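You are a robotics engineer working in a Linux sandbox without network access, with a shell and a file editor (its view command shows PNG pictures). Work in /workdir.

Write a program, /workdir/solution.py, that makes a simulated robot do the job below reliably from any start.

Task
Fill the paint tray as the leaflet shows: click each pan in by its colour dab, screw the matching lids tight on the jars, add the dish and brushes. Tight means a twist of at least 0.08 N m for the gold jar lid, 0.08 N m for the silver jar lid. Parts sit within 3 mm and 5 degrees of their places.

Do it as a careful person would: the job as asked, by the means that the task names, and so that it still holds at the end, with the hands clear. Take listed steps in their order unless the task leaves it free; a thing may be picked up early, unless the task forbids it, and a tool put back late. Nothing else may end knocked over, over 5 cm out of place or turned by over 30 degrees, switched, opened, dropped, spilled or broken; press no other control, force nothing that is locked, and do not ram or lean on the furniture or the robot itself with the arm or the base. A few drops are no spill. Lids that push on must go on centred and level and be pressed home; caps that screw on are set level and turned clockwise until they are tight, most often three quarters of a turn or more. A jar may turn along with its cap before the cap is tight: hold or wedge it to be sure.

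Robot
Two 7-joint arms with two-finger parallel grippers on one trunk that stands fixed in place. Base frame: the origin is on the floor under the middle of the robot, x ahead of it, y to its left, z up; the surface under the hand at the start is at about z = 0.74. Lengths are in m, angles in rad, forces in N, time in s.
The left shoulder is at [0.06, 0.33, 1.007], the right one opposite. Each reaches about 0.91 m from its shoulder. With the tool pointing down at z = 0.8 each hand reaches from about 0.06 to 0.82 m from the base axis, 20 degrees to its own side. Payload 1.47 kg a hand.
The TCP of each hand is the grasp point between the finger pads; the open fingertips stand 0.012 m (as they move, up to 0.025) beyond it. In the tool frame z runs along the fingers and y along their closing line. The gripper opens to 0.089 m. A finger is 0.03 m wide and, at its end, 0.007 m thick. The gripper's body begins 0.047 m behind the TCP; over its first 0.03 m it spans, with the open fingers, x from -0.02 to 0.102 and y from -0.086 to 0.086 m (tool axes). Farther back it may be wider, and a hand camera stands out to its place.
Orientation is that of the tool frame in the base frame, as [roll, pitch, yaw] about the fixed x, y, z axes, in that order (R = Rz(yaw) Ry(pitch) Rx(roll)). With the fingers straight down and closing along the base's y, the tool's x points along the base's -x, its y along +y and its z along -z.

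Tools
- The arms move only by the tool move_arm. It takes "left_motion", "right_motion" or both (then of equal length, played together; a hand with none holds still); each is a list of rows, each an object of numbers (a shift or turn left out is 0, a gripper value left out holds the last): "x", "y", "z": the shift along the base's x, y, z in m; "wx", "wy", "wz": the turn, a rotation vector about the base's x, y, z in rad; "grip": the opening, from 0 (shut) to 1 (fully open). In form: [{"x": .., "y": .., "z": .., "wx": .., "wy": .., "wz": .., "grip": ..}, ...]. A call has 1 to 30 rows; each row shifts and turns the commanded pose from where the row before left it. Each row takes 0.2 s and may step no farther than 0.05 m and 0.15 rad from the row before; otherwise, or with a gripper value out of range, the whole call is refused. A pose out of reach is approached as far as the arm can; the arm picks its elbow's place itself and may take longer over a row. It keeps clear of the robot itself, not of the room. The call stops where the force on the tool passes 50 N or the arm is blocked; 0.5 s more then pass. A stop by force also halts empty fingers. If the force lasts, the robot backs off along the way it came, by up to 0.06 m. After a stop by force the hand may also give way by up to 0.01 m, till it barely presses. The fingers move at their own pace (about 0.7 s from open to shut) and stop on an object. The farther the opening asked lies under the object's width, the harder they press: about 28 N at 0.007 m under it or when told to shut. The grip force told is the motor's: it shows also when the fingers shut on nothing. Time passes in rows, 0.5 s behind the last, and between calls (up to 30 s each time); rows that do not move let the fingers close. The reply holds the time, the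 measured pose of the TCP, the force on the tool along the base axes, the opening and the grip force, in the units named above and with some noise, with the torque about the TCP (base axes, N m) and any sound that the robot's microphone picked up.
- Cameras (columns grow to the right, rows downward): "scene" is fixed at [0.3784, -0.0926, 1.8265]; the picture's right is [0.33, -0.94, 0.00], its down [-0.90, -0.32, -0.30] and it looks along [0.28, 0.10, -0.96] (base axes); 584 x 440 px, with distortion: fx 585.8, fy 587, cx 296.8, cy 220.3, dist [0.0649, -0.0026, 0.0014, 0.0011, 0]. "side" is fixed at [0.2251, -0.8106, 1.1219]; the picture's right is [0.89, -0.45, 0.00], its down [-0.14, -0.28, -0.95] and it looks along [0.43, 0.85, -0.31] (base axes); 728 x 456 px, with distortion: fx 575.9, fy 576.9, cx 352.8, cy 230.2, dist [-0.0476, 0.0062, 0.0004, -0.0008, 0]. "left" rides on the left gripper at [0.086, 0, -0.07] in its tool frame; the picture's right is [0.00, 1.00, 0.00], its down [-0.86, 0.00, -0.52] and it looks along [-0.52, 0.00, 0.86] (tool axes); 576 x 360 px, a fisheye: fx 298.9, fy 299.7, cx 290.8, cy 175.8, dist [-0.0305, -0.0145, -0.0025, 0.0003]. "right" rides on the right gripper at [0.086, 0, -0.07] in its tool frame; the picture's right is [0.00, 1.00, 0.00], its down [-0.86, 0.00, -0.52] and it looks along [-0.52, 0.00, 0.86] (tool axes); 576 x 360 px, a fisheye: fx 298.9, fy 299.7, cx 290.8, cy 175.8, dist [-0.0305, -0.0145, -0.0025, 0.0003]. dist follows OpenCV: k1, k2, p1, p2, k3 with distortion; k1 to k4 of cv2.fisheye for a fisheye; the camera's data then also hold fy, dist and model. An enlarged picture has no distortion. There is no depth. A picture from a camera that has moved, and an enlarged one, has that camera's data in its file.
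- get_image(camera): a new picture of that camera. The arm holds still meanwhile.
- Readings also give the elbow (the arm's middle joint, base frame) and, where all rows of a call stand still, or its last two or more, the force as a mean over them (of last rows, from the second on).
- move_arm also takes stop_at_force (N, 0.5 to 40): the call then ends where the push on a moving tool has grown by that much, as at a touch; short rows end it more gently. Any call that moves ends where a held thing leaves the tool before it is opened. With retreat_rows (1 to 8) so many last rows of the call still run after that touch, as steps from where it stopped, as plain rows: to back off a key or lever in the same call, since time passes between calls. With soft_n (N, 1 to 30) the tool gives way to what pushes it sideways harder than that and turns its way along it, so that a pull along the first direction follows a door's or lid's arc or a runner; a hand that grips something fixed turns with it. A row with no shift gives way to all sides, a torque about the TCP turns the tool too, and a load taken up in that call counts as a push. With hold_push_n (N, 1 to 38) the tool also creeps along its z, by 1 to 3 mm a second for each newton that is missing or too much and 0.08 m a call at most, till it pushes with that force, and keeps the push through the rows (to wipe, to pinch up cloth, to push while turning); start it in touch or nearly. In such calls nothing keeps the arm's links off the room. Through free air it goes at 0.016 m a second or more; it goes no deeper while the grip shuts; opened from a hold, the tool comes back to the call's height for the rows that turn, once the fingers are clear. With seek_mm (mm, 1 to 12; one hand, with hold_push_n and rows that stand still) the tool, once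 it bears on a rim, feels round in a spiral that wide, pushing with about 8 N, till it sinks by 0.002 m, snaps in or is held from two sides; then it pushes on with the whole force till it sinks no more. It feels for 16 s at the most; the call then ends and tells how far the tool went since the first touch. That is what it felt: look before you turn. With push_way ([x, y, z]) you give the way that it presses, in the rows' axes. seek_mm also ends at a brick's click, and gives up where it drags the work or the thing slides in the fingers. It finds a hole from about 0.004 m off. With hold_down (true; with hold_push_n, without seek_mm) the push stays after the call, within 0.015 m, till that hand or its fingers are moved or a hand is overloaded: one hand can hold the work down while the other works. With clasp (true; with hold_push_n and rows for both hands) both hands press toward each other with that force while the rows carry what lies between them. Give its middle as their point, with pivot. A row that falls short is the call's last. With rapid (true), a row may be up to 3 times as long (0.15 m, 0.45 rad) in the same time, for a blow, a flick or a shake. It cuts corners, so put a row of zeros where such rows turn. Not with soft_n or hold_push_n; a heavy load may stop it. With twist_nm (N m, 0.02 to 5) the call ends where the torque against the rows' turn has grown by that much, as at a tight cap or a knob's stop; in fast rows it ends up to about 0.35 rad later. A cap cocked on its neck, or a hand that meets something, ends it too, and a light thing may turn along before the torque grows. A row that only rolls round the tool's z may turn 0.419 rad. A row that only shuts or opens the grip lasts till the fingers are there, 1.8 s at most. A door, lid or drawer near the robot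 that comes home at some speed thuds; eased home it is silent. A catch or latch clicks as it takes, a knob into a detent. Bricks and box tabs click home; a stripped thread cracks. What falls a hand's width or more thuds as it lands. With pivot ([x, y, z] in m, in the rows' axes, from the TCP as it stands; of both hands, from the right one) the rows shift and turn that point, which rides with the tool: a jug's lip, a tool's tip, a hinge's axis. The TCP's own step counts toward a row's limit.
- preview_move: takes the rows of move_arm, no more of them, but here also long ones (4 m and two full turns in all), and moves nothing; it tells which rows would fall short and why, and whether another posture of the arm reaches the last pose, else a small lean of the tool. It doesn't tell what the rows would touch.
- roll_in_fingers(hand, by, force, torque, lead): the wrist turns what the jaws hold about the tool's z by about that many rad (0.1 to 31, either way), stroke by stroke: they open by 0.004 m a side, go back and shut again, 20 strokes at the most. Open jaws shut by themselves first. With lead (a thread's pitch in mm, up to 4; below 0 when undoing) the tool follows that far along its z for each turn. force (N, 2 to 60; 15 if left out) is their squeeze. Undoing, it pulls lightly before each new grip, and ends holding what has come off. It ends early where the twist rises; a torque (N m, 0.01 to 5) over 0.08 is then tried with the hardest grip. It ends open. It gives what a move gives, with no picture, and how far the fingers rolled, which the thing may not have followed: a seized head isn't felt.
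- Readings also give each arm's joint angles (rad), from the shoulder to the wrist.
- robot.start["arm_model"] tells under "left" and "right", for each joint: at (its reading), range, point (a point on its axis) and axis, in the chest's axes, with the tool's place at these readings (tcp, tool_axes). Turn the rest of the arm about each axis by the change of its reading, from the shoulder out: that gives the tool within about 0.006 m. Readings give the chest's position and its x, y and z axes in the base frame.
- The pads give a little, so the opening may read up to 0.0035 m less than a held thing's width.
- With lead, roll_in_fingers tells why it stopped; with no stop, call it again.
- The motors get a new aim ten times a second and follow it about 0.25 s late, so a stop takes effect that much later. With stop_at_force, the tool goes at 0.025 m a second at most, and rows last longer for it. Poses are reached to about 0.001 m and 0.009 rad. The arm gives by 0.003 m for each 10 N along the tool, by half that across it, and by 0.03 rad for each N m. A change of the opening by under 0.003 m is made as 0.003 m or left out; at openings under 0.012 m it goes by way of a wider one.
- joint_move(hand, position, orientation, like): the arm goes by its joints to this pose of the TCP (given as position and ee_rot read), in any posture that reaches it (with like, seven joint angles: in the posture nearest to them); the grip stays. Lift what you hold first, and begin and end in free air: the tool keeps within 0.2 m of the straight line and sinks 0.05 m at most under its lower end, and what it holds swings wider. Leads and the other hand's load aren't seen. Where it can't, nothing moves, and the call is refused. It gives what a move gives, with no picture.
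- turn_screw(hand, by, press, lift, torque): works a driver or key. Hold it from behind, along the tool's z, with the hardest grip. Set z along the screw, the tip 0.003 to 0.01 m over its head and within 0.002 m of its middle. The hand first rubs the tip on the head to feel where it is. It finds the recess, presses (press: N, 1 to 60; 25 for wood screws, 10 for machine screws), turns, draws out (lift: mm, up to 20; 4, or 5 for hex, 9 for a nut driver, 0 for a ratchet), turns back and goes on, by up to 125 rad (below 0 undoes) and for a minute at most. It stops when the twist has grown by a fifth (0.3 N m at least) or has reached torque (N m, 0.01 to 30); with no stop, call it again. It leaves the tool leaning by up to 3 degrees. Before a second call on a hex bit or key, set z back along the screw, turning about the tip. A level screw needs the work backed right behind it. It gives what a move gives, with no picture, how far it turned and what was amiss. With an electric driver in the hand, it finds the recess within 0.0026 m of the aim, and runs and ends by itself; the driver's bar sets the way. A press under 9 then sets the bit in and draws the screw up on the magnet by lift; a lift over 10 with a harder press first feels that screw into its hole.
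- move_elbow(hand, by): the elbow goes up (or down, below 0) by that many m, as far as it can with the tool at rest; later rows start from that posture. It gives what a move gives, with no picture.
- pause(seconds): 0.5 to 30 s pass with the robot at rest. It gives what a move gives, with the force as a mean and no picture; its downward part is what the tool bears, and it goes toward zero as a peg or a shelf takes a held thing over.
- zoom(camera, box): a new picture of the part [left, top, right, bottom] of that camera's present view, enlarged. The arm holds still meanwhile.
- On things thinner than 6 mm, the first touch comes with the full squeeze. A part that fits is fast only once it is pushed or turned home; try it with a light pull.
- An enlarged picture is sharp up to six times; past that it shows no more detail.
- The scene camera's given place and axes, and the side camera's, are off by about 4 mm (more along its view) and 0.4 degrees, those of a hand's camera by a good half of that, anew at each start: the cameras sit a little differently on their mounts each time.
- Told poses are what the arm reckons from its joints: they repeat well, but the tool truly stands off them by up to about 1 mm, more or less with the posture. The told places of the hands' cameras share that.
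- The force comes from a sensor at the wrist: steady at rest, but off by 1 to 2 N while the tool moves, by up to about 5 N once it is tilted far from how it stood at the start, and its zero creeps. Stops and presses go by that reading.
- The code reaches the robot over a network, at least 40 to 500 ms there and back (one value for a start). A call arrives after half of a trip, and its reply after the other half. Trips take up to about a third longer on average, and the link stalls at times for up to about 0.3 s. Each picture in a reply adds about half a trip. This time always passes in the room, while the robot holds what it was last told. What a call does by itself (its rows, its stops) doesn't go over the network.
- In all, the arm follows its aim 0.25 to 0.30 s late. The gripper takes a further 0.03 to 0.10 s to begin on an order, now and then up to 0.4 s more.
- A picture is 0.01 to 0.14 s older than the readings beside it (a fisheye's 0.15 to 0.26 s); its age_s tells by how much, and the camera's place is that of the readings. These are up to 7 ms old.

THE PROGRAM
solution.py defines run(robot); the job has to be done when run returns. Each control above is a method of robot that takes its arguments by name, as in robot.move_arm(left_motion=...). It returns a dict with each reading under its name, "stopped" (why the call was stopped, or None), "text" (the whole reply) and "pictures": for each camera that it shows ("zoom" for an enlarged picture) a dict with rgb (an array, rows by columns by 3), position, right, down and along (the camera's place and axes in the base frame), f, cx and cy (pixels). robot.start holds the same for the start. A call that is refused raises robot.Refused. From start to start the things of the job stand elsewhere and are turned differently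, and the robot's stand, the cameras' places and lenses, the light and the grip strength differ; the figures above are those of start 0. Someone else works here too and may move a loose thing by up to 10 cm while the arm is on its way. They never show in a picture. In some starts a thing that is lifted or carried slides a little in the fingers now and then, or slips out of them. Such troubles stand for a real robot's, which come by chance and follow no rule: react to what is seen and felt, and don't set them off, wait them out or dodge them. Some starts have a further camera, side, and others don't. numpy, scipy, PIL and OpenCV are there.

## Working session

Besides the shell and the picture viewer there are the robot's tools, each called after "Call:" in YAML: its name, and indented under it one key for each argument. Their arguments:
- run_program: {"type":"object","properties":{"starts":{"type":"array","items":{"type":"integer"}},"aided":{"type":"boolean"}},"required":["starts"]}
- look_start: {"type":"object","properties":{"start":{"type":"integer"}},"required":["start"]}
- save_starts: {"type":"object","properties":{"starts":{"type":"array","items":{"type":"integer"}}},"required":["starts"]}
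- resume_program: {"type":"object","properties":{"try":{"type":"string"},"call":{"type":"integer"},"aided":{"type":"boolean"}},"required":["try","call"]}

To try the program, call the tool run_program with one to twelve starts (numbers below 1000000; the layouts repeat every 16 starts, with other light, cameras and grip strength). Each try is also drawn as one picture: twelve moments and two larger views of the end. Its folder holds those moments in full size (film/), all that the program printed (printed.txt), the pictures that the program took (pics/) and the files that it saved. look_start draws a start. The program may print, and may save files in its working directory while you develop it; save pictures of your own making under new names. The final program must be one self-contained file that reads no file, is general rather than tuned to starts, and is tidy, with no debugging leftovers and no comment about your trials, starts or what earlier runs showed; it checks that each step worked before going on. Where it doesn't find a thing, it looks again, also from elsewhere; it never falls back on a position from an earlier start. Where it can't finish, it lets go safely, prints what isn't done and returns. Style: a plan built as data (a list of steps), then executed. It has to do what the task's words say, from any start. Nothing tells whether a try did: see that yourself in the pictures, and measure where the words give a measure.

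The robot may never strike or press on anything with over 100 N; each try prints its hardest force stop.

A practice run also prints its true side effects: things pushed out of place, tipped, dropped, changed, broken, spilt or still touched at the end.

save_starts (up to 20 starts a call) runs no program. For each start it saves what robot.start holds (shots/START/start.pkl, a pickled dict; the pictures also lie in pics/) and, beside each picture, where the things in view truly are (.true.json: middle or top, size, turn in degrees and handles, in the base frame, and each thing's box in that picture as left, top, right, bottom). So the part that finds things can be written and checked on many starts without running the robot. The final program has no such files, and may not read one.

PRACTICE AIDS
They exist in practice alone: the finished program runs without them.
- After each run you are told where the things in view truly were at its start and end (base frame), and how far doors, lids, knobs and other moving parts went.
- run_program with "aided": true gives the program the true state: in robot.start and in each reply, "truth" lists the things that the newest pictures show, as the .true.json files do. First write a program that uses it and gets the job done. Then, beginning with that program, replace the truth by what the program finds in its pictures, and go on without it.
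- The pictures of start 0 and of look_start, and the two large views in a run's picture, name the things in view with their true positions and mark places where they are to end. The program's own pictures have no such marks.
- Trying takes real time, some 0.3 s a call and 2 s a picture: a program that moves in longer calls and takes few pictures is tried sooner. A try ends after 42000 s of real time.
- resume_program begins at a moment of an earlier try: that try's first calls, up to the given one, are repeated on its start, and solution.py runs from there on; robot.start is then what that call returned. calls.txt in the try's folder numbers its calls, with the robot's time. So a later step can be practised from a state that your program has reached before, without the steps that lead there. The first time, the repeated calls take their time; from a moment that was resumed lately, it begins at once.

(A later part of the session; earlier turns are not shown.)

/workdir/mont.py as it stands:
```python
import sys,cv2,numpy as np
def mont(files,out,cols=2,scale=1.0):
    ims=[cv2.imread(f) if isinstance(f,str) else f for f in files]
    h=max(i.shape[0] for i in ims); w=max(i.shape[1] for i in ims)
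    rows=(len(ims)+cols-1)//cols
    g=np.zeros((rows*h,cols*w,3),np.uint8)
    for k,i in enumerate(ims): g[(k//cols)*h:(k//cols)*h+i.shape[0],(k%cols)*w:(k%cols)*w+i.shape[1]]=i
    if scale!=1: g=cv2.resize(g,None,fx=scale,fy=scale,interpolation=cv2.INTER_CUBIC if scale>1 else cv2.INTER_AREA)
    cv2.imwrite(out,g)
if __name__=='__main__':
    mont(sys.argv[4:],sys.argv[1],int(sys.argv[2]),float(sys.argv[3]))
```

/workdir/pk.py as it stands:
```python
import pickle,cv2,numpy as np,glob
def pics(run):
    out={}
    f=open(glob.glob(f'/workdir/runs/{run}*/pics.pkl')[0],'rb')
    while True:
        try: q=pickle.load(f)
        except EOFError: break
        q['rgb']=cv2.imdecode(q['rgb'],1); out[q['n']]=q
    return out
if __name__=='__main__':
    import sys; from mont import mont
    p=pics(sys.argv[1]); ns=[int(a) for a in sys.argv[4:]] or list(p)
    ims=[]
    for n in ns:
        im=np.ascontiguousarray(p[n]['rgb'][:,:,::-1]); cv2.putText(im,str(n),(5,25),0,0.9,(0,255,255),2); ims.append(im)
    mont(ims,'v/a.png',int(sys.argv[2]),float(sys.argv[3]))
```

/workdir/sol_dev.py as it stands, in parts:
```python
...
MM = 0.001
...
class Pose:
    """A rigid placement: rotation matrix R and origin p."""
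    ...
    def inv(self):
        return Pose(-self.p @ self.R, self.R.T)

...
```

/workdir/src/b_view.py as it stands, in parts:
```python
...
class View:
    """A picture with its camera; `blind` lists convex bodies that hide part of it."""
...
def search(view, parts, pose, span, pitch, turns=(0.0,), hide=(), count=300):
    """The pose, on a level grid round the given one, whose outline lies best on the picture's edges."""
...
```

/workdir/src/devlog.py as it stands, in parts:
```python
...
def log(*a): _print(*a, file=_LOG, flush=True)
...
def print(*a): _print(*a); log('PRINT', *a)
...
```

Call:
run_program:
  starts: [0,17,18,19]

```text
start 0: the program ran to its end; ended at 831 s after 497 calls; force stops 0; side effects: colours gold jar on the floor; colours gold lid on the floor; picture: runs/019_start0/film.png
truly, at the start (base frame, m): paint tray middle [0.594, 0.064, 0.755], turned -14.0 degrees; gold wax jar middle [0.613, -0.283, 0.757], turned -38.0 degrees; silver wax jar middle [0.561, -0.186, 0.757], turned -102.0 degrees; mixing dish middle [0.619, -0.393, 0.748], turned -113.0 degrees; blue paintbrush middle [0.739, -0.24, 0.756], turned -90.0 degrees; blue paintbrush middle [0.781, -0.24, 0.756], turned -90.0 degrees; white paint pan middle [0.681, 0.463, 0.746], turned 61.0 degrees; yellow paint pan middle [0.606, 0.416, 0.746], turned 44.0 degrees; orange paint pan middle [0.652, 0.339, 0.746], turned 5.0 degrees; red paint pan middle [0.645, 0.233, 0.746], turned 12.0 degrees; pink paint pan middle [0.841, 0.321, 0.746], turned 113.0 degrees; purple paint pan middle [0.487, 0.299, 0.746], turned -77.0 degrees; blue paint pan middle [0.699, 0.293, 0.746], turned 175.0 degrees; teal paint pan middle [0.576, 0.324, 0.746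], turned 56.0 degrees; green paint pan middle [0.724, 0.231, 0.746], turned 59.0 degrees; brown paint pan middle [0.545, 0.384, 0.746], turned -144.0 degrees
truly, at the end (base frame, m): paint tray middle [0.594, 0.065, 0.755], turned -14.0 degrees; gold wax jar middle [0.118, 0.235, 0.019], turned 53.0 degrees; silver wax jar middle [0.72, 0.082, 0.773], turned -14.0 degrees; mixing dish middle [0.619, -0.393, 0.748], turned -113.0 degrees; blue paintbrush middle [0.739, -0.24, 0.756], turned -90.0 degrees; blue paintbrush middle [0.781, -0.24, 0.756], turned -90.0 degrees; white paint pan middle [0.487, 0.141, 0.762], turned -14.0 degrees; yellow paint pan middle [0.512, 0.135, 0.762], turned -14.0 degrees; orange paint pan middle [0.538, 0.129, 0.762], turned -14.0 degrees; red paint pan middle [0.563, 0.122, 0.762], turned -14.0 degrees; pink paint pan middle [0.588, 0.116, 0.762], turned 166.0 degrees; purple paint pan middle [0.613, 0.109, 0.762], turned -14.0 degrees; blue paint pan middle [0.474, 0.089, 0.762], turned 166.0 degrees; teal paint pan middle [0.499, 0.083, 0.762], turned -14.0 degrees; green paint pan middle [0.524, 0.076, 0.762], turned -14.0 degrees; brown paint pan middle [0.55, 0.07, 0.762], turned 166.0 degrees
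gold lid: the gold lid has slid in the fingers
gold lid: something is in the way of the gold lid
gold lid: the gold lid was not found
gold lid: the gold lid was not found
gold lid: the gold lid was not found
gold lid: the gold lid was not found
gold lid: the gold lid was not found
not done: ['gold lid', 'silver lid', 'dish', 'first brush', 'second brush']

start 17: the program ran to its end; ended at 656 s after 388 calls; force stops 0; side effects: none; picture: runs/019_start17/film.png
truly, at the start (base frame, m): paint tray middle [0.576, -0.092, 0.755], turned -89.0 degrees; gold wax jar middle [0.407, -0.388, 0.757], turned 20.0 degrees; silver wax jar middle [0.486, -0.301, 0.757], turned 140.0 degrees; mixing dish middle [0.448, -0.521, 0.748], turned -171.0 degrees; blue paintbrush middle [0.689, -0.39, 0.756], turned -90.0 degrees; blue paintbrush middle [0.731, -0.39, 0.756], turned -90.0 degrees; white paint pan middle [0.735, 0.365, 0.746], turned -77.0 degrees; yellow paint pan middle [0.408, 0.173, 0.746], turned -88.0 degrees; orange paint pan middle [0.741, 0.082, 0.746], turned -92.0 degrees; red paint pan middle [0.613, 0.119, 0.746], turned -120.0 degrees; pink paint pan middle [0.683, 0.191, 0.746], turned 127.0 degrees; purple paint pan middle [0.531, 0.131, 0.746], turned 99.0 degrees; blue paint pan middle [0.754, 0.239, 0.746], turned 34.0 degrees; teal paint pan middle [0.548, 0.201, 0.746], turned 25.0 degrees; green paint pan middle [0.734, 0.022, 0.746], turned 5.0 degrees; brown paint pan middle [0.618, 0.424, 0.746], turned -49.0 degrees
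truly, at the end (base frame, m): paint tray middle [0.575, -0.091, 0.755], turned -89.0 degrees; gold wax jar middle [0.407, -0.388, 0.757], turned 20.0 degrees; silver wax jar middle [0.486, -0.301, 0.757], turned 140.0 degrees; mixing dish middle [0.448, -0.521, 0.748], turned -171.0 degrees; blue paintbrush middle [0.689, -0.39, 0.756], turned -90.0 degrees; blue paintbrush middle [0.731, -0.39, 0.756], turned -90.0 degrees; white paint pan middle [0.621, 0.032, 0.762], turned -89.0 degrees; yellow paint pan middle [0.622, 0.006, 0.762], turned -89.0 degrees; orange paint pan middle [0.622, -0.02, 0.762], turned -89.0 degrees; red paint pan middle [0.623, -0.046, 0.762], turned 91.0 degrees; pink paint pan middle [0.623, -0.072, 0.762], turned 91.0 degrees; purple paint pan middle [0.623, -0.098, 0.762], turned 91.0 degrees; blue paint pan middle [0.567, 0.031, 0.762], turned 91.0 degrees; teal paint pan middle [0.568, 0.005, 0.762], turned -89.0 degrees; green paint pan middle [0.568, -0.021, 0.762], turned -89.0 degrees; brown paint pan middle [0.568, -0.047, 0.763], turned -89.0 degrees
brown pan: the brown pan did not click
brown pan: no hand can get at the brown pan
brown pan: no hand can get at the brown pan
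brown pan: no hand can get at the brown pan
brown pan: the brown pan is not where it was
brown pan: no hand can get at the brown pan
not done: ['brown pan', 'grey pan', 'black pan', 'gold jar', 'silver jar', 'gold lid', 'silver lid', 'dish', 'first brush', 'second brush']

start 18: the program ran to its end; ended at 446 s after 254 calls; force stops 0; side effects: none; picture: runs/019_start18/film.png
truly, at the start (base frame, m): paint tray middle [0.676, -0.099, 0.755], turned -88.0 degrees; gold wax jar middle [0.467, -0.419, 0.757], turned -94.0 degrees; silver wax jar middle [0.445, -0.175, 0.757], turned -98.0 degrees; mixing dish middle [0.55, -0.546, 0.748], turned -36.0 degrees; blue paintbrush middle [0.739, -0.39, 0.756], turned -90.0 degrees; blue paintbrush middle [0.781, -0.39, 0.756], turned -90.0 degrees; white paint pan middle [0.753, 0.349, 0.746], turned -58.0 degrees; yellow paint pan middle [0.405, 0.206, 0.746], turned -44.0 degrees; orange paint pan middle [0.745, 0.168, 0.746], turned -118.0 degrees; red paint pan middle [0.692, 0.112, 0.746], turned -157.0 degrees; pink paint pan middle [0.637, 0.341, 0.746], turned 167.0 degrees; purple paint pan middle [0.475, 0.004, 0.746], turned 48.0 degrees; blue paint pan middle [0.537, 0.244, 0.746], turned -125.0 degrees; teal paint pan middle [0.498, 0.109, 0.746], turned -168.0 degrees; green paint pan middle [0.814, 0.069, 0.746], turned 32.0 degrees; brown paint pan middle [0.682, 0.301, 0.746], turned -154.0 degrees
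truly, at the end (base frame, m): paint tray middle [0.637, -0.11, 0.755], turned -89.0 degrees; gold wax jar middle [0.467, -0.419, 0.757], turned -94.0 degrees; silver wax jar middle [0.445, -0.175, 0.757], turned -98.0 degrees; mixing dish middle [0.55, -0.546, 0.748], turned -36.0 degrees; blue paintbrush middle [0.739, -0.39, 0.756], turned -90.0 degrees; blue paintbrush middle [0.781, -0.39, 0.756], turned -90.0 degrees; white paint pan middle [0.682, 0.013, 0.762], turned -89.0 degrees; yellow paint pan middle [0.683, -0.013, 0.762], turned -89.0 degrees; orange paint pan middle [0.683, -0.039, 0.763], turned -89.0 degrees; red paint pan middle [0.692, 0.112, 0.746], turned -157.0 degrees; pink paint pan middle [0.637, 0.341, 0.746], turned 167.0 degrees; purple paint pan middle [0.475, 0.004, 0.746], turned 48.0 degrees; blue paint pan middle [0.537, 0.244, 0.746], turned -125.0 degrees; teal paint pan middle [0.498, 0.109, 0.746], turned -168.0 degrees; green paint pan middle [0.814, 0.069, 0.746], turned 32.0 degrees; brown paint pan middle [0.682, 0.301, 0.746], turned -154.0 degrees
orange pan: the orange pan did not click
orange pan: the orange pan was not found
orange pan: the orange pan was not found
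orange pan: the orange pan was not found
orange pan: the orange pan was not found
orange pan: the orange pan was not found
not done: ['orange pan', 'red pan', 'pink pan', 'purple pan', 'blue pan', 'teal pan', 'green pan', 'brown pan', 'grey pan', 'black pan', 'gold jar', 'silver jar', 'gold lid', 'silver lid', 'dish', 'first brush', 'second brush']

start 19: the program ran to its end; ended at 612 s after 343 calls; force stops 0; side effects: none; picture: runs/019_start19/film.png
truly, at the start (base frame, m): paint tray middle [0.629, -0.148, 0.755], turned 12.0 degrees; gold wax jar middle [0.522, -0.418, 0.757], turned -152.0 degrees; silver wax jar middle [0.516, -0.334, 0.757], turned -105.0 degrees; mixing dish middle [0.652, -0.526, 0.748], turned 89.0 degrees; blue paintbrush middle [0.689, -0.39, 0.756], turned -90.0 degrees; blue paintbrush middle [0.731, -0.39, 0.756], turned -90.0 degrees; white paint pan middle [0.542, 0.244, 0.746], turned -152.0 degrees; yellow paint pan middle [0.42, 0.204, 0.746], turned 24.0 degrees; orange paint pan middle [0.773, 0.086, 0.746], turned 8.0 degrees; red paint pan middle [0.711, 0.064, 0.746], turned 155.0 degrees; pink paint pan middle [0.628, 0.332, 0.746], turned 130.0 degrees; purple paint pan middle [0.434, 0.056, 0.746], turned 103.0 degrees; blue paint pan middle [0.523, 0.114, 0.746], turned 134.0 degrees; teal paint pan middle [0.549, 0.038, 0.746], turned -68.0 degrees; green paint pan middle [0.684, 0.117, 0.746], turned 26.0 degrees; brown paint pan middle [0.479, 0.232, 0.746], turned 94.0 degrees
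truly, at the end (base frame, m): paint tray middle [0.613, -0.153, 0.755], turned 12.0 degrees; gold wax jar middle [0.522, -0.418, 0.757], turned -152.0 degrees; silver wax jar middle [0.516, -0.334, 0.757], turned -105.0 degrees; mixing dish middle [0.652, -0.526, 0.748], turned 89.0 degrees; blue paintbrush middle [0.689, -0.39, 0.756], turned -90.0 degrees; blue paintbrush middle [0.731, -0.39, 0.756], turned -90.0 degrees; white paint pan middle [0.483, -0.132, 0.762], turned -168.0 degrees; yellow paint pan middle [0.508, -0.127, 0.762], turned 12.0 degrees; orange paint pan middle [0.534, -0.121, 0.762], turned 12.0 degrees; red paint pan middle [0.559, -0.115, 0.762], turned 12.0 degrees; pink paint pan middle [0.585, -0.11, 0.762], turned -168.0 degrees; purple paint pan middle [0.61, -0.104, 0.762], turned 12.0 degrees; blue paint pan middle [0.495, -0.185, 0.763], turned -167.0 degrees; teal paint pan middle [0.549, 0.038, 0.746], turned -68.0 degrees; green paint pan middle [0.684, 0.117, 0.746], turned 26.0 degrees; brown paint pan middle [0.479, 0.232, 0.746], turned 94.0 degrees
white pan: the white pan is not where it was
yellow pan: the yellow pan has slid in the fingers
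yellow pan: the yellow pan does not go into its place
blue pan: the blue pan did not click
blue pan: the blue pan was not found
blue pan: the blue pan was not found
not done: ['blue pan', 'teal pan', 'green pan', 'brown pan', 'grey pan', 'black pan', 'gold jar', 'silver jar', 'gold lid', 'silver lid', 'dish', 'first brush', 'second brush']
```

```bash
cd /workdir; python -c "
from off import *
for k in range(8):
    s=pickle.load(open('/workdir/shots/%d/start.pkl'%k,'rb'))
    o=[]
    for h in ('left','right'):
        e=Pose(s[h+'_position'],Rot.from_euler('xyz',s[h+'_ee_rot']).as_matrix()).inv()*View(s['pictures'][h]).told
        o.append(((e.p/MM).round(2),Rot.from_matrix(e.R).as_rotvec().round(4)))
    print(k,*o)
print(s['left_position'],s['left_ee_rot'],{k:v for k,v in s['pictures']['left'].items() if k!='rgb'})
for r in ('019_start0','019_start17','019_start18'):
  P=pics(r)
  for h in ('left','right'):
    E=np.array([np.r_[(e:=Pose(q['state'][h+'_position'],Rot.from_euler('xyz',q['state'][h+'_ee_rot']).as_matrix()).inv()*View(q).told).p/MM,Rot.from_matrix(e.R).as_rotvec()*1000] for q in P.values() if q['cam']==h and abs(q['cx']-290)<9])
    if len(E): print(r,h,len(E),E.mean(0).round(2),E.std(0).round(2))
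"; grep -B22 "PRINT brown pan: the brown pan did not" runs/019_start17/log.txt | cut -c1-200
```

```text
0 (array([ 85.2 ,   0.79, -69.9 ]), array([-0.4246, -0.4259,  1.529 ])) (array([ 85.3 ,  -0.61, -69.8 ]), array([-0.4245, -0.4252,  1.528 ]))
1 (array([ 85.1 ,  -0.18, -69.8 ]), array([-0.4259, -0.4259,  1.5292])) (array([ 86.2 ,  -0.25, -69.9 ]), array([-0.425 , -0.4264,  1.5283]))
2 (array([ 85.5 ,  -0.58, -69.9 ]), array([-0.4262, -0.4256,  1.5291])) (array([ 85.9 ,   0.12, -69.7 ]), array([-0.4263, -0.426 ,  1.5301]))
3 (array([ 8.52e+01, -2.00e-02, -7.04e+01]), array([-0.4254, -0.4263,  1.5282])) (array([ 8.62e+01, -1.00e-02, -6.97e+01]), array([-0.4241, -0.4266,  1.5296]))
4 (array([ 86.2 ,   0.14, -70.  ]), array([-0.4258, -0.4263,  1.529 ])) (array([ 85.23,   0.11, -69.59]), array([-0.4253, -0.4265,  1.5285]))
5 (array([ 86.3 ,  -0.31, -70.  ]), array([-0.4263, -0.4269,  1.5279])) (array([ 85.4 ,   0.51, -69.6 ]), array([-0.4258, -0.426 ,  1.5286]))
6 (array([ 86.  ,  -0.78, -70.4 ]), array([-0.4263, -0.4248,  1.5279])) (array([ 85.6 ,   0.69, -69.9 ]), array([-0.4254, -0.4262,  1.5285]))
7 (array([ 85.8 ,   0.31, -70.  ]), array([-0.4285, -0.4247,  1.5285])) (array([ 85.4 ,  -0.31, -69.6 ]), array([-0.4272, -0.4254,  1.5278]))
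[0.4264, 0.3459, 1.0327] [-3.141, 0.0, 3.141] {'position': array([0.3406, 0.3463, 1.1027]), 'right': array([1.0e-04, 1.0e+00, 1.8e-03]), 'down': array([ 0.8555, -0.001 ,  0.5179]), 'along': array([ 0.5179,  0.0014, -0.8555]), 'f': 298.9, 'cx': 290.8, 'cy': 175.8, 'fy': 299.7, 'dist': array([-0.0305, -0.0145, -0.0025,  0.0003]), 'model': 'fisheye', 'age_s': 0.235}
019_start0 left 78 [ 8.56700e+01 -3.50000e-01 -7.01300e+01 -4.26880e+02 -4.26390e+02
  1.52832e+03] [0.29 0.29 0.25 0.91 1.1  0.79]
019_start0 right 13 [ 8.5630e+01  5.9000e-01 -6.9790e+01 -4.2675e+02 -4.2639e+02  1.5282e+03] [0.4  0.22 0.35 1.21 0.67 0.67]
019_start17 left 37 [ 8.56300e+01  1.90000e-01 -7.01800e+01 -4.26680e+02 -4.25060e+02
  1.52854e+03] [0.35 0.23 0.23 1.68 1.17 0.65]
019_start17 right 24 [ 8.59800e+01 -1.90000e-01 -6.97400e+01 -4.26650e+02 -4.27120e+02
  1.52811e+03] [0.45 0.34 0.28 0.73 1.14 0.71]
019_start18 left 12 [ 8.5850e+01  3.2000e-01 -7.0060e+01 -4.2647e+02 -4.2599e+02  1.5282e+03] [0.31 0.29 0.4  1.07 0.93 1.13]
019_start18 right 23 [ 8.54800e+01 -2.90000e-01 -6.98600e+01 -4.26280e+02 -4.25810e+02
  1.52815e+03] [0.52 0.33 0.31 1.07 1.17 0.87]
  c262 473.0 move l n=1  [0.6191, 0.4222, 0.7689] [-0.855  0.003] F [-0.1, -0.7, 0.5] w 0.03 28.0 j7 -0.9 el 1.22
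  c263 pic left
fit_in_hand -> (<-0.7 -0.0 28.9|180.0 0.0> 0.7542) 
  c264 477.0 move l n=15  [0.5687, -0.0503, 0.809] [-1.562  0.008] F [-0.2, -0.9, -0.2] w 0.03 27.5 j7 -0.7 el 1.18
  c265 pic left
fit_in_hand -> (<-0.6 -0.0 28.9|180.0 0.0> 0.7486) 
fit_in_hand -> (<-0.8 -0.0 28.9|180.0 1.1> 0.7486) 
   fit find_tray_near <574.8 -91.5 756.0|-89.5 0.0> moved  0.88
   fit find_tray_near <574.8 -91.5 756.0|-89.5 0.0> moved  0.88
  c266 478.7 move l n=2  [0.5683, -0.0481, 0.809] [-1.562  0.002] F [-0.1, -0.4, -0.1] w 0.03 27.7 j7 -0.7 el 1.18
  c267 480.4 move l n=5 stop_=4 [0.5681, -0.0482, 0.7911] [-1.564  0.003] F [0.1, -0.7, 0.1] w 0.03 28.1 j7 -0.7 el 1.18
  c268 481.4 move l n=2  [0.5684, -0.0482, 0.7916] [-1.562  0.002] F [0.0, -0.9, 0.1] w 0.03 27.7 j7 -0.7 el 1.18
  c269 483.1 move l n=5 stop_=3 [0.5685, -0.0491, 0.7864] [-1.562  0.   ] F [0.0, -0.6, 0.3] w 0.03 28.4 j7 -0.7 el 1.18 stop 5 (left hand): FORCE
lower <-43.9 -6.0 0.0|180.0 0.0> -> 0.0015 
  c270 485.7 move l n=11 stop_=24 [0.5689, -0.0496, 0.7862] [-1.562  0.003] F [-0.9, 0.2, 1.6] w 0.03 27.7 j7 -0.7 el 1.17 stop 10 (left hand): FORCE
  c271 486.7 move l n=1  [0.5688, -0.0489, 0.7858] [-1.562  0.002] F [-0.2, -0.6, 0.1] w 0.037 0.1 j7 -0.7 el 1.17
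  c272 488.0 move l n=3  [0.5686, -0.0488, 0.8172] [-1.562  0.   ] F [-0.3, -0.8, -0.1] w 0.037 0.1 j7 -0.7 el 1.19
  c273 489.2 move l n=2  [0.569, -0.0473, 0.8167] [-1.562  0.002] F [-0.2, -0.8, -0.2] w 0.0 22.3 j7 -0.7 el 1.19
  c274 491.1 move l n=6 stop_=4 [0.5685, -0.0475, 0.7962] [-1.564  0.003] F [-0.3, -0.6, 0.0] w 0.0 22.8 j7 -0.7 el 1.18
  c275 494.7 move l n=16 stop_=39 [0.5693, -0.0483, 0.7931] [-1.562  0.006] F [-0.5, -0.3, 2.8] w 0.0 22.0 j7 -0.7 el 1.18 stop 15 (left hand): FORCE
  c276 495.9 move l n=3  [0.5686, -0.048, 0.8228] [-1.562  0.004] F [-0.3, -0.6, 0.1] w 0.0 22.8 j7 -0.7 el 1.19
  c277 497.2 move l n=1  [0.5688, -0.0475, 0.8222] [-1.562  0.005] F [-0.3, -0.6, 0.2] w 0.0455 0.0 j7 -0.8 el 1.19
PRINT brown pan: the brown pan did not click
```

```bash
cd /workdir && cat > clk.py <<'E'
import re,sys,glob
for f in sorted(glob.glob('runs/%s*/log.txt'%sys.argv[1])):
    print(f); cur=''
    for l in open(f):
        if l.startswith('TAKE'):
            if cur: print(cur)
            cur=l.split()[1][:6].ljust(7)+l.split()[3][0]
        if l.startswith('lower'): cur+=' low %.1f'%(float(l.split('->')[1])*1000)
        m=re.search(r'stop_=(24|39).*?\[(.*?), (.*?), (.*?)\].*F (\[.*?\]) w.*?(snap)? stop (\d+)',l)
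        if m: cur+=' | %s z%.1f %s r%s %s'%(m[1],float(m[4])*1000-780,m[5],m[7],'SNAP' if 'snap' in l else '')
        if 'fit sits' in l: cur+=' '+l.split('moved')[1].strip()
    print(cur)
E
python clk.py 019 | grep low
```

```text
white  l low 1.3 | 24 z5.0 [-0.6, 0.4, 1.0] r7  | 39 z12.1 [-1.1, 0.1, 1.9] r13 SNAP <0.9 0.1 0.0|0.3 0.0> 0.51
yellow l low 1.2 | 24 z4.6 [-0.3, -0.6, -2.2] r8 SNAP <0.2 0.1 0.0|-0.0 0.0> 0.75
orange l low 1.3 | 24 z4.7 [-0.6, -0.2, -0.3] r8 SNAP <0.2 0.1 0.0|0.4 0.0> 0.78
red    l low 1.0 | 24 z5.0 [-0.8, -0.6, -1.0] r9 SNAP <0.2 0.0 0.0|0.1 0.0> 0.79
pink   l low 1.3 | 24 z5.4 [-0.7, 0.2, 1.9] r9  | 39 z12.1 [-1.6, 0.5, 3.5] r14 SNAP <0.7 0.0 0.0|0.8 0.0> 0.59
purple l low 1.5 | 24 z6.6 [-0.5, 0.1, 0.9] r9  | 39 z12.1 [-1.5, 0.5, 2.8] r14 SNAP <0.1 0.1 0.0|0.5 0.0> 0.80
blue   l low 1.4 | 24 z5.7 [-0.1, 0.1, 1.1] r7  | 39 z12.1 [-1.6, 0.7, 1.9] r12 SNAP <-0.3 0.1 0.0|1.0 0.0> 0.73
teal   l low 1.5 | 24 z4.4 [0.2, -1.0, -0.5] r8 SNAP <0.3 0.1 0.0|0.4 0.0> 0.81
green  l low 1.2 | 24 z4.9 [-0.3, -0.1, -0.6] r8 SNAP <0.0 0.0 0.0|0.3 0.0> 0.79
brown  l low 1.5 | 24 z6.9 [-0.3, -0.2, 0.6] r9  | 39 z12.3 [-1.5, 1.3, 3.5] r14 SNAP <0.1 0.1 0.0|1.2 0.0> 0.81
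grey   l low 1.4 | 24 z6.9 [-0.3, 0.2, 0.3] r9  | 39 z12.1 [-1.6, 1.1, 3.3] r14 SNAP <0.2 0.0 0.0|1.0 0.0> 0.75
black  l low 1.0 | 24 z7.2 [-0.5, 0.8, 0.5] r9  | 39 z12.1 [-1.9, 0.8, 2.9] r15 SNAP <-0.1 0.1 0.0|1.1 0.0> 0.83
gold   l low -0.1 <0.9 -0.0 0.0|-0.2 0.0> 0.81Traceback (most recent call last):
  File "/workdir/clk.py", line 8, in <module>
    if l.startswith('lower'): cur+=' low %.1f'%(float(l.split('->')[1])*1000)
                                                ~~~~~^^^^^^^^^^^^^^^^^^
ValueError: could not convert string to float: ' -0.0000 [8s]\n'
```

```bash
cd /workdir && sed -i "s/float(l.split('->')\[1\])/float(l.split('->')[1].split()[0])/" clk.py; python clk.py 019 | grep -E "low|runs" | tail -n +15; echo; grep -B14 -A3 "PRINT orange pan: the orange pan did not" runs/019_start18/log.txt | cut -c1-160
```

```text
silver l low -0.0 <0.7 -0.1 0.0|0.2 0.0> 0.78
runs/019_start17/log.txt
white  l low 1.3 | 24 z6.3 [-0.6, 0.4, 1.6] r10  | 39 z12.3 [-1.3, 0.8, 3.4] r16 SNAP <-0.6 0.0 0.0|-0.8 0.0> 0.57
yellow r low 1.5 | 24 z6.8 [-0.6, -0.8, 0.6] r9  | 39 z13.2 [-0.9, -0.2, 2.6] r16 SNAP <0.2 0.1 0.0|0.1 0.0> 0.56
orange r low 0.9 | 24 z6.7 [-1.2, -0.2, 1.8] r9  | 39 z13.0 [-1.4, -1.0, 2.9] r15 SNAP <0.3 0.1 0.0|0.7 0.0> 0.64
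red    l low 1.4 | 24 z6.1 [-0.2, 0.4, 0.2] r10  | 39 z12.1 [-2.0, 1.8, 3.6] r16 SNAP <-0.2 -0.0 0.0|-0.1 0.0> 0.80
pink   l low 1.2 | 24 z6.2 [-0.9, 0.7, 1.1] r10  | 39 z12.2 [-1.2, 1.2, 2.5] r16 SNAP <0.0 -0.1 0.0|-0.0 0.0> 0.75
purple r low 1.2 | 24 z6.2 [-0.8, -0.1, 1.5] r9  | 39 z13.0 [-2.3, -1.1, 4.0] r15 SNAP <0.2 0.1 0.0|0.1 0.0> 0.55
blue   l low 1.3 | 24 z6.0 [-0.4, 0.6, 0.2] r9  | 39 z12.0 [0.3, -0.2, 0.2] r14 SNAP <-0.3 0.0 0.0|-0.0 0.0> 0.75
teal   l low 1.5 | 24 z7.2 [-0.5, 0.3, 1.3] r9  | 39 z12.1 [-0.9, 0.5, 2.8] r14 SNAP <-0.1 -0.1 0.0|-0.1 0.0> 0.76
green  l low 1.4 | 24 z5.9 [-0.8, 0.3, 1.5] r9  | 39 z12.2 [-0.3, 0.1, 1.0] r14 SNAP <-0.2 -0.1 0.0|-0.3 0.0> 0.77
brown  l low 1.5 | 24 z6.2 [-0.9, 0.2, 1.6] r10  | 39 z13.1 [-0.5, -0.3, 2.8] r15 
runs/019_start18/log.txt
white  l low 1.2 | 24 z6.2 [-0.6, 1.1, 1.6] r10  | 39 z11.7 [-0.2, 0.5, 1.7] r16 SNAP <-0.5 0.1 0.0|-0.5 0.0> 0.66
yellow r low 1.3 | 24 z7.2 [-0.7, -0.3, 1.2] r11  | 39 z11.8 [-1.0, -0.5, 2.6] r16 SNAP <0.2 0.2 0.0|-0.3 0.0> 0.83
orange r low 1.4 | 24 z6.0 [-0.3, -0.3, 1.2] r10  | 39 z12.9 [0.3, -0.2, 1.5] r16 
runs/019_start19/log.txt
white  l low 1.0 | 24 z7.3 [-0.9, 0.3, 0.8] r9  | 39 z11.5 [-0.6, 0.7, 1.6] r15 SNAP <0.0 0.0 0.0|-2.4 0.0> 0.55
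yellow r
yellow r
yellow r low 1.3 | 24 z5.1 [0.3, 0.0, 0.2] r7 SNAP <-0.2 0.0 0.0|-0.2 0.0> 0.79
orange l low 1.3 | 24 z6.7 [-1.0, 0.0, 0.9] r10  | 39 z11.2 [-1.7, 1.3, 3.2] r16 SNAP <-0.1 -0.1 0.0|-1.1 0.0> 0.82
red    l low 1.6 | 24 z6.2 [-0.6, -0.3, 1.1] r10  | 39 z11.3 [-1.6, 0.3, 3.2] r16 SNAP <-0.2 0.1 0.0|0.3 0.0> 0.62
pink   l low 1.3 | 24 z4.7 [-0.6, -0.8, 0.8] r10 SNAP <1.7 -0.1 0.0|1.2 0.0> 0.50
purple r low 1.4 | 24 z8.0 [-0.5, -0.4, 1.2] r9  | 39 z13.0 [-1.3, -0.7, 3.0] r14 SNAP <0.3 0.1 0.0|0.2 0.0> 0.94
blue   l low 1.1 | 24 z6.1 [-0.7, -0.5, 1.0] r10  | 39 z12.3 [-1.4, 0.2, 2.1] r16 

   fit find_tray_near <636.2 -109.8 756.2|-88.7 0.0> moved  0.74
   fit find_tray_near <636.2 -109.9 756.0|-88.7 0.0> moved  0.72
  c115 241.6 move r n=2  [0.6827, -0.04, 0.8097] [1.592 0.002] F [0.0, -0.3, -0.1] w 0.03 28.2 j7 -0.8 el 1.11
  c116 243.3 move r n=5 stop_=4 [0.6828, -0.0398, 0.7915] [1.592 0.002] F [0.1, 0.2, 0.4] w 0.03 27.5 j7 -0.8 el 1.10
  c117 245.0 move r n=6 stop_=3 [0.6832, -0.0397, 0.7861] [1.592 0.002] F [-0.2, -0.3, 0.0] w 0.03 28.6 j7 -0.8 el 1.09 stop 5 (right hand): FORCE
lower <-69.9 48.0 0.0|180.0 0.0> -> 0.0014 
  c118 247.7 move r n=11 stop_=24 [0.6836, -0.0391, 0.786] [1.592 0.002] F [-0.3, -0.3, 1.2] w 0.03 28.1 j7 -0.8 el 1.09 stop 10 (right hand): FORCE
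  c119 248.7 move r n=1  [0.683, -0.0397, 0.785] [1.592 0.002] F [0.1, 0.0, -0.5] w 0.0367 0.0 j7 -0.8 el 1.10
  c120 250.0 move r n=3  [0.6827, -0.0397, 0.8162] [1.592 0.002] F [0.0, -0.1, -0.1] w 0.0367 0.0 j7 -0.9 el 1.11
  c121 251.0 move r n=2  [0.6821, -0.0388, 0.816] [1.592 0.002] F [-0.3, -0.4, -0.2] w 0.0 22.1 j7 -0.9 el 1.11
  c122 252.7 move r n=5 stop_=4 [0.6825, -0.0386, 0.7966] [1.592 0.004] F [-0.5, -0.2, -0.1] w 0.0 22.7 j7 -0.9 el 1.10
  c123 256.6 move r n=16 stop_=39 [0.683, -0.0384, 0.7929] [1.592 0.002] F [0.3, -0.2, 1.5] w 0.0 22.9 j7 -0.9 el 1.10 stop 16 (right hand): FORCE
  c124 258.1 move r n=3  [0.6828, -0.0388, 0.8221] [1.592 0.005] F [-0.1, 0.1, 0.1] w 0.0 21.8 j7 -0.9 el 1.11
  c125 259.3 move r n=1  [0.6828, -0.0388, 0.822] [1.592 0.005] F [-0.1, 0.0, 0.0] w 0.0456 0.1 j7 -0.9 el 1.11
PRINT orange pan: the orange pan did not click
RECOVER
  c126 260.4 move r n=1  [0.6828, -0.0388, 0.822] [1.592 0.005] F [-0.2, 0.0, 0.1] w 0.0575 0.2 j7 -0.9 el 1.11
  c127 261.6 move r n=3  [0.6824, -0.0388, 0.8518] [1.592 0.005] F [0.1, -0.2, -0.1] w 0.0575 0.0 j7 -0.9 el 1.12
```

```bash
cd /workdir && sed -n '272,276p' runs/019_start17/calls.txt | cut -c1-150; cat > solution.py <<'E'
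def run(robot):
    print([k for k in robot.start if not k.startswith(('left','right'))], list(robot.start.get('pictures',{})))
    r=robot.move_arm(left_motion=[{'z':-0.002}]*6+[{'x':0}]*3)
    for k in range(14):
        print(k,r['left_position'],r['left_ft_force'],r['left_torque'],r['stopped'],'snap' in r['text'])
        if r['stopped'] or 'snap' in r['text']: break
        r=robot.move_arm(left_motion=[{'z':-0.001}]+[{'x':0}]*3)
    r=robot.zoom(camera='left',box=[150,50,400,300]); print([k for k in r])
E
```

```text
272 488.0 s move_arm
273 489.2 s move_arm
274 491.1 s move_arm
275 494.7 s move_arm
276 495.9 s move_arm
```

Call:
resume_program:
  try: "019_start17"
  call: 274

```text
start 17: the program ran to its end; ended at 515 s after 16 calls; force stops 0; side effects: colours brown is still touched; picture: runs/020_start17/film.png
truly, at the start (base frame, m): paint tray middle [0.576, -0.092, 0.755], turned -89.0 degrees; gold wax jar middle [0.407, -0.388, 0.757], turned 20.0 degrees; silver wax jar middle [0.486, -0.301, 0.757], turned 140.0 degrees; mixing dish middle [0.448, -0.521, 0.748], turned -171.0 degrees; blue paintbrush middle [0.689, -0.39, 0.756], turned -90.0 degrees; blue paintbrush middle [0.731, -0.39, 0.756], turned -90.0 degrees; white paint pan middle [0.735, 0.365, 0.746], turned -77.0 degrees; yellow paint pan middle [0.408, 0.173, 0.746], turned -88.0 degrees; orange paint pan middle [0.741, 0.082, 0.746], turned -92.0 degrees; red paint pan middle [0.613, 0.119, 0.746], turned -120.0 degrees; pink paint pan middle [0.683, 0.191, 0.746], turned 127.0 degrees; purple paint pan middle [0.531, 0.131, 0.746], turned 99.0 degrees; blue paint pan middle [0.754, 0.239, 0.746], turned 34.0 degrees; teal paint pan middle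 [0.548, 0.201, 0.746], turned 25.0 degrees; green paint pan middle [0.734, 0.022, 0.746], turned 5.0 degrees; brown paint pan middle [0.618, 0.424, 0.746], turned -49.0 degrees
truly, at the end (base frame, m): paint tray middle [0.575, -0.091, 0.755], turned -89.0 degrees; gold wax jar middle [0.407, -0.388, 0.757], turned 20.0 degrees; silver wax jar middle [0.486, -0.301, 0.757], turned 140.0 degrees; mixing dish middle [0.448, -0.521, 0.748], turned -171.0 degrees; blue paintbrush middle [0.689, -0.39, 0.756], turned -90.0 degrees; blue paintbrush middle [0.731, -0.39, 0.756], turned -90.0 degrees; white paint pan middle [0.622, 0.032, 0.762], turned -89.0 degrees; yellow paint pan middle [0.622, 0.006, 0.762], turned -89.0 degrees; orange paint pan middle [0.622, -0.02, 0.762], turned -89.0 degrees; red paint pan middle [0.623, -0.046, 0.762], turned 91.0 degrees; pink paint pan middle [0.623, -0.072, 0.762], turned 91.0 degrees; purple paint pan middle [0.623, -0.098, 0.762], turned 91.0 degrees; blue paint pan middle [0.568, 0.031, 0.762], turned 91.0 degrees; teal paint pan middle [0.568, 0.005, 0.762], turned -89.0 degrees; green paint pan middle [0.568, -0.021, 0.762], turned -89.0 degrees; brown paint pan middle [0.569, -0.047, 0.763], turned -89.0 degrees
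['stopped', 'text', 'clock', 'chest position', 'chest axes', 'pictures', 'arm_model'] []
0 [0.5692, -0.048, 0.7931] [-7.1, 5.1, 14.7] [0.23, 0.14, 0.04] None False
1 [0.5692, -0.048, 0.7931] [-8.4, 6.1, 16.3] [0.23, 0.1, 0.02] None False
2 [0.5692, -0.048, 0.7931] [-8.9, 6.8, 17.7] [0.24, 0.18, 0.03] None False
3 [0.5692, -0.0481, 0.793] [-9.4, 7.4, 19.6] [0.26, 0.24, 0.03] None False
4 [0.5692, -0.048, 0.793] [-8.6, 6.5, 20.3] [0.24, 0.17, 0.03] None False
5 [0.5692, -0.0481, 0.793] [-10.9, 8.6, 22.6] [0.3, 0.26, 0.03] None False
6 [0.5692, -0.048, 0.793] [-10.3, 7.9, 23.8] [0.26, 0.2, 0.02] None False
7 [0.5692, -0.0481, 0.793] [-10.0, 7.7, 23.4] [0.28, 0.22, 0.02] None False
8 [0.5692, -0.0481, 0.793] [-10.8, 8.4, 25.0] [0.3, 0.24, 0.03] None False
9 [0.5693, -0.0481, 0.7929] [-11.5, 9.3, 26.8] [0.26, 0.29, 0.02] None False
10 [0.5693, -0.0481, 0.7929] [-12.4, 9.8, 28.3] [0.32, 0.28, 0.02] None False
11 [0.5693, -0.0481, 0.7929] [-13.1, 10.1, 29.9] [0.38, 0.32, 0.0] None False
12 [0.5693, -0.0482, 0.7929] [-14.2, 10.9, 31.6] [0.37, 0.29, 0.08] None False
13 [0.5694, -0.0482, 0.7928] [-14.6, 11.9, 33.2] [0.34, 0.37, 0.03] None False
['stopped', 'text', '1.96 times; it has an f, cx and cy of its own', 'pictures']
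```

```bash
cd /workdir && cat > solution.py <<'E'
import numpy as np
def run(robot):
    r=robot.move_arm(left_motion=[{'z':-0.002}]*4,stop_at_force=3)
    print(r['left_position'],r['left_ft_force'],r['stopped'])
    d=np.zeros(3)
    for k in range(12):
        f=np.array(r['left_ft_force'])
        s=np.array([f[0]/4000,f[1]/4000,-0.006]); d+=s
        r=robot.move_arm(left_motion=[dict(x=s[0]/2,y=s[1]/2,z=s[2]/2)]*2+[{'x':0}]*2)
        print(k,(d*1000).round(1),r['left_position'],r['left_ft_force'],r['left_torque'],r['stopped'],'snap' in r['text'])
        if r['stopped'] or 'snap' in r['text']: break
E
```

```text
(no output)
```

Call:
resume_program:
  try: "019_start17"
  call: 274

```text
start 17: the program ran to its end; ended at 500 s after 6 calls; force stops 0; side effects: colours brown is still touched; picture: runs/021_start17/film.png
truly, at the start (base frame, m): paint tray middle [0.576, -0.092, 0.755], turned -89.0 degrees; gold wax jar middle [0.407, -0.388, 0.757], turned 20.0 degrees; silver wax jar middle [0.486, -0.301, 0.757], turned 140.0 degrees; mixing dish middle [0.448, -0.521, 0.748], turned -171.0 degrees; blue paintbrush middle [0.689, -0.39, 0.756], turned -90.0 degrees; blue paintbrush middle [0.731, -0.39, 0.756], turned -90.0 degrees; white paint pan middle [0.735, 0.365, 0.746], turned -77.0 degrees; yellow paint pan middle [0.408, 0.173, 0.746], turned -88.0 degrees; orange paint pan middle [0.741, 0.082, 0.746], turned -92.0 degrees; red paint pan middle [0.613, 0.119, 0.746], turned -120.0 degrees; pink paint pan middle [0.683, 0.191, 0.746], turned 127.0 degrees; purple paint pan middle [0.531, 0.131, 0.746], turned 99.0 degrees; blue paint pan middle [0.754, 0.239, 0.746], turned 34.0 degrees; teal paint pan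 middle [0.548, 0.201, 0.746], turned 25.0 degrees; green paint pan middle [0.734, 0.022, 0.746], turned 5.0 degrees; brown paint pan middle [0.618, 0.424, 0.746], turned -49.0 degrees
truly, at the end (base frame, m): paint tray middle [0.575, -0.091, 0.755], turned -89.0 degrees; gold wax jar middle [0.407, -0.388, 0.757], turned 20.0 degrees; silver wax jar middle [0.486, -0.301, 0.757], turned 140.0 degrees; mixing dish middle [0.448, -0.521, 0.748], turned -171.0 degrees; blue paintbrush middle [0.689, -0.39, 0.756], turned -90.0 degrees; blue paintbrush middle [0.731, -0.39, 0.756], turned -90.0 degrees; white paint pan middle [0.622, 0.032, 0.762], turned -89.0 degrees; yellow paint pan middle [0.622, 0.006, 0.762], turned -89.0 degrees; orange paint pan middle [0.622, -0.02, 0.762], turned -89.0 degrees; red paint pan middle [0.623, -0.046, 0.762], turned 91.0 degrees; pink paint pan middle [0.623, -0.072, 0.762], turned 91.0 degrees; purple paint pan middle [0.623, -0.098, 0.762], turned 91.0 degrees; blue paint pan middle [0.568, 0.031, 0.762], turned 91.0 degrees; teal paint pan middle [0.568, 0.005, 0.762], turned -89.0 degrees; green paint pan middle [0.568, -0.021, 0.762], turned -89.0 degrees; brown paint pan middle [0.569, -0.047, 0.762], turned -89.0 degrees
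[0.569, -0.0478, 0.7933] [-0.4, -0.2, 0.8] stopped in row 4 (left hand): the force on the tool changed by as much as was asked; the commanded pose now lies on the row's line, as far along as the tool got
0 [-0.1 -0.  -6. ] [0.5692, -0.048, 0.7932] [-4.6, 3.3, 9.9] [0.15, 0.08, 0.02] None False
1 [ -1.2   0.8 -12. ] [0.569, -0.0479, 0.7931] [-6.0, 4.3, 17.8] [0.19, 0.12, 0.05] None False
2 [ -2.8   1.8 -18. ] [0.5689, -0.0479, 0.7929] [-6.8, 5.4, 25.5] [0.27, 0.09, 0.07] None False
3 [ -4.4   3.2 -24. ] [0.5688, -0.0478, 0.7928] [-7.1, 5.3, 30.9] [0.28, 0.13, 0.09] None False
4 [ -6.2   4.5 -30. ] [0.568, -0.0472, 0.7919] [-10.1, 7.9, 40.2] [0.33, 0.2, 0.05] None True
```

```bash
cd /workdir && grep -A32 "TAKE gold lid" runs/019_start0/log.txt | head -40 | cut -c1-190
```

```text
TAKE gold lid right grip<0.0 0.0 27.8|30.0 0.0>
  c333 576.6 move l n=20  [0.2196, 0.5195, 1.0757] [-0.494  0.007] F [-0.5, 0.4, -0.9] w 0.046 0.1 j7 -1.0 el 1.23
  c334 580.9 move r n=18  [0.6376, -0.1259, 0.8223] [0.52  0.003] F [0.4, -0.2, -0.6] w 0.0472 0.0 j7 -0.3 el 1.21
  c335 pic right
   fit locate <638.1 -126.1 740.0|0.0 0.0> moved  0.92
  c336 582.3 move r n=2  [0.6375, -0.126, 0.8222] [0.522 0.002] F [0.3, 0.0, -0.3] w 0.0472 0.0 j7 -0.3 el 1.21
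  c337 585.8 move r n=14 stop_=4 [0.6375, -0.1265, 0.7686] [0.52  0.003] F [0.7, -0.2, -0.4] w 0.0472 0.0 j7 -0.3 el 1.19
  c338 587.0 move r n=1  [0.6374, -0.1262, 0.7687] [0.52  0.003] F [0.4, 0.0, -0.2] w 0.0356 27.7 j7 -0.3 el 1.19
  c339 pic right
fit_in_hand -> (<0.7 0.0 28.7|30.0 0.0> 0.6992) 
SET_DOWN <590.0 -100.0 740.0|-6.6 0.0>
  c340 588.9 move r n=5  [0.5899, -0.1001, 0.825] [0.407 0.003] F [0.6, 0.1, -0.2] w 0.0356 28.0 j7 -0.1 el 1.23
  c341 592.1 move r n=12 stop_=4 [0.5895, -0.1004, 0.7793] [0.409 0.004] F [0.4, -0.1, -0.4] w 0.0356 27.6 j7 -0.1 el 1.22
  c342 594.4 move r n=9 stop_=3 [0.5899, -0.1002, 0.7683] [0.409 0.003] F [0.5, 0.0, -0.2] w 0.0356 28.3 j7 -0.1 el 1.21 stop 9 (right hand): FORCE
  c343 595.5 move r n=1  [0.5899, -0.1002, 0.7682] [0.409 0.003] F [0.5, -0.1, -0.4] w 0.0476 0.0 j7 -0.1 el 1.21
  c344 596.9 move r n=3  [0.5898, -0.1005, 0.8009] [0.409 0.003] F [0.2, 0.1, -0.3] w 0.0476 0.1 j7 -0.1 el 1.23
TAKE gold lid left grip<0.0 0.0 27.8|-30.0 0.0>
  c345 601.5 move r n=19  [0.2187, -0.52, 1.0753] [0.501 0.008] F [0.6, -0.1, -0.5] w 0.0476 0.1 j7 -0.8 el 1.21
  c346 606.8 move l n=22  [0.5899, -0.1007, 0.8218] [-0.632  0.009] F [0.0, 0.1, -0.8] w 0.0492 0.1 j7 0.1 el 1.14
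  c347 pic left
   fit locate <591.6 -100.3 740.0|-6.6 0.0> moved  0.77
  c348 608.2 move l n=2  [0.5909, -0.1012, 0.8215] [-0.632  0.009] F [-0.6, 0.1, -1.1] w 0.0492 0.0 j7 0.1 el 1.14
  c349 611.7 move l n=14 stop_=4 [0.5914, -0.1009, 0.7667] [-0.637  0.005] F [-0.2, 0.0, -0.5] w 0.0492 0.0 j7 0.1 el 1.12
  c350 613.1 move l n=1  [0.5913, -0.1009, 0.7668] [-0.639  0.003] F [-0.5, -0.1, -0.6] w 0.0356 27.9 j7 0.1 el 1.12
  c351 pic left
fit_in_hand -> (<0.2 -0.0 26.8|-30.0 0.0> 0.4981) 
  c352 615.8 move l n=9  [0.6575, 0.0977, 0.8239] [-0.25   0.004] F [-0.4, 0.1, -1.0] w 0.0356 27.6 j7 0.2 el 1.19
  c353 pic left
fit_in_hand -> (<0.2 -0.0 26.8|-30.0 0.0> 0.5949) 
fit_in_hand -> (<-0.1 -0.0 26.8|-30.0 2.7> 0.6618) 
   fit find_tray_near <594.1 65.1 756.1|-14.1 0.0> moved  0.83
   fit find_tray_near <594.0 65.1 756.0|-14.1 0.0> moved  0.83
  c354 617.5 move l n=2  [0.6585, 0.0978, 0.824] [-0.252  0.004] F [-0.7, -0.1, -0.8] w 0.0356 27.8 j7 0.2 el 1.19
  c355 618.6 move l n=2 stop_=4 [0.6587, 0.0977, 0.8178] [-0.243  0.004] F [-0.7, 0.3, -0.8] w 0.0356 27.7 j7 0.2 el 1.19
  c356 619.8 move l n=2  [0.6586, 0.0986, 0.818] [-0.243  0.004] F [-0.7, -0.2, -0.5] w 0.0356 27.6 j7 0.2 el 1.19
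  c357 621.1 move l n=5 stop_=3 [0.6589, 0.0982, 0.8162] [-0.243  0.004] F [-0.3, -0.3, -1.1] w 0.0356 27.6 j7 0.2 el 1.19 stop 4 (left hand): FORCE
  c358 622.2 move l n=2  [0.6589, 0.0984, 0.8317] [-0.243  0.004] F [-0.7, 0.3, -1.3] w 0.0356 27.5 j7 0.2 el 1.19
  c359 pic left
fit_in_hand -> (<-0.6 -0.0 26.8|-30.0 0.0> 0.3650) 
fit_in_hand -> (<-0.5 -0.0 26.8|-30.0 2.2> 0.4818) 
```

```bash
cd /workdir && grep -A22 "c359 pic" runs/019_start0/log.txt | tail -20 | grep -v "pic scene"| cut -c1-190; python pk.py 019_start0 3 0.6 347 351 353 359; grep -h -A9 "^  c[0-9]* .*roll" runs/013_start0/log.txt | head -5 | cut -c1-200; grep -E "^(over|touch|turn|roll|jar)" runs/013_start0/log.txt | tr '\n' ' '
```

```text
PRINT gold lid: the gold lid has slid in the fingers
RECOVER
  c360 623.8 move l n=3  [0.6592, 0.0983, 0.8614] [-0.243  0.004] F [-0.1, 0.5, -1.3] w 0.0356 27.4 j7 0.2 el 1.20
free_spot gold lid -> <710.0 200.0 740.0|18.7 0.0> 
SET_DOWN <710.0 200.0 740.0|18.7 0.0>
  c361 625.7 move l n=5  [0.7094, 0.2007, 0.8248] [-0.199  0.007] F [-0.5, 0.4, -1.6] w 0.0356 27.8 j7 0.0 el 1.17
  c362 628.4 move l n=12 stop_=4 [0.7096, 0.2001, 0.7967] [-0.201  0.007] F [-0.1, 0.0, -0.9] w 0.0356 27.7 j7 0.0 el 1.16 stop 10 (left hand): FORCE
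PRINT gold lid: something is in the way of the gold lid
PERFORM gold lid
SURVEY
  c363 633.1 move l n=20  [0.2199, 0.52, 1.0757] [-0.503  0.005] F [-0.5, -0.1, -1.6] w 0.0356 27.7 j7 -1.1 el 1.24
   fit find_tray <603.9 67.7 756.0|-14.3 0.0> moved  0.73
  c371 641.2 move l n=14  [0.5897, 0.2475, 1.1223] [-0.003  0.447] F [-0.8, 0.7, -0.4] w 0.0884 0.1 j7 0.2 el 1.30 heard: thud
  c60 104.0 roll r n=0 {'by': 6.0, 'force': 25, 'torque': 0.15, 'lead': 2.5} [0.5755, 0.0626, 0.8145] [3.14, -0.012, -2.878] F [-0.1, -0.2, 0.6] Tz -0.01 w 0.0 20.9 j7 3.072 el 1.1149 fingers rolled: 
roll [ 1.55 -3.95 -4.27]
clock: 104.0
left_position: [0.2216, 0.5199, 1.075]
left_ee_rot: [3.138, 0.002, -0.496]
over [ 0.26 -0.4  13.08] touch [ 0.15  0.87 -0.92] over [ 0.75 -0.13 12.83] touch [0.07 0.54 8.73] jar [55.43136043 47.67581384  0.        ] 0.8926553672316384 over [-0.16  0.12 12.63] touch [ 0.04  0.17 -3.37] turn [ 0.54  0.86 -4.47] turn [ 1.28  0.2  -4.57] turn [ 1.05 -3.56 -4.37] roll [ 1.55 -3.95 -4.27] jar [118.59587824  47.31745      0.        ] 0.8729281767955801 over [-0.14 -0.17 12.95] touch [ 0.11  0.1  -2.75] roll [ 0.13 -0.   -2.65] over [ 0.17 -0.4   7.98] touch [-0.17  0.76 -3.03] over [-0.46 -0.04 12.06] touch [ 0.17  0.23 -0.04] 
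```

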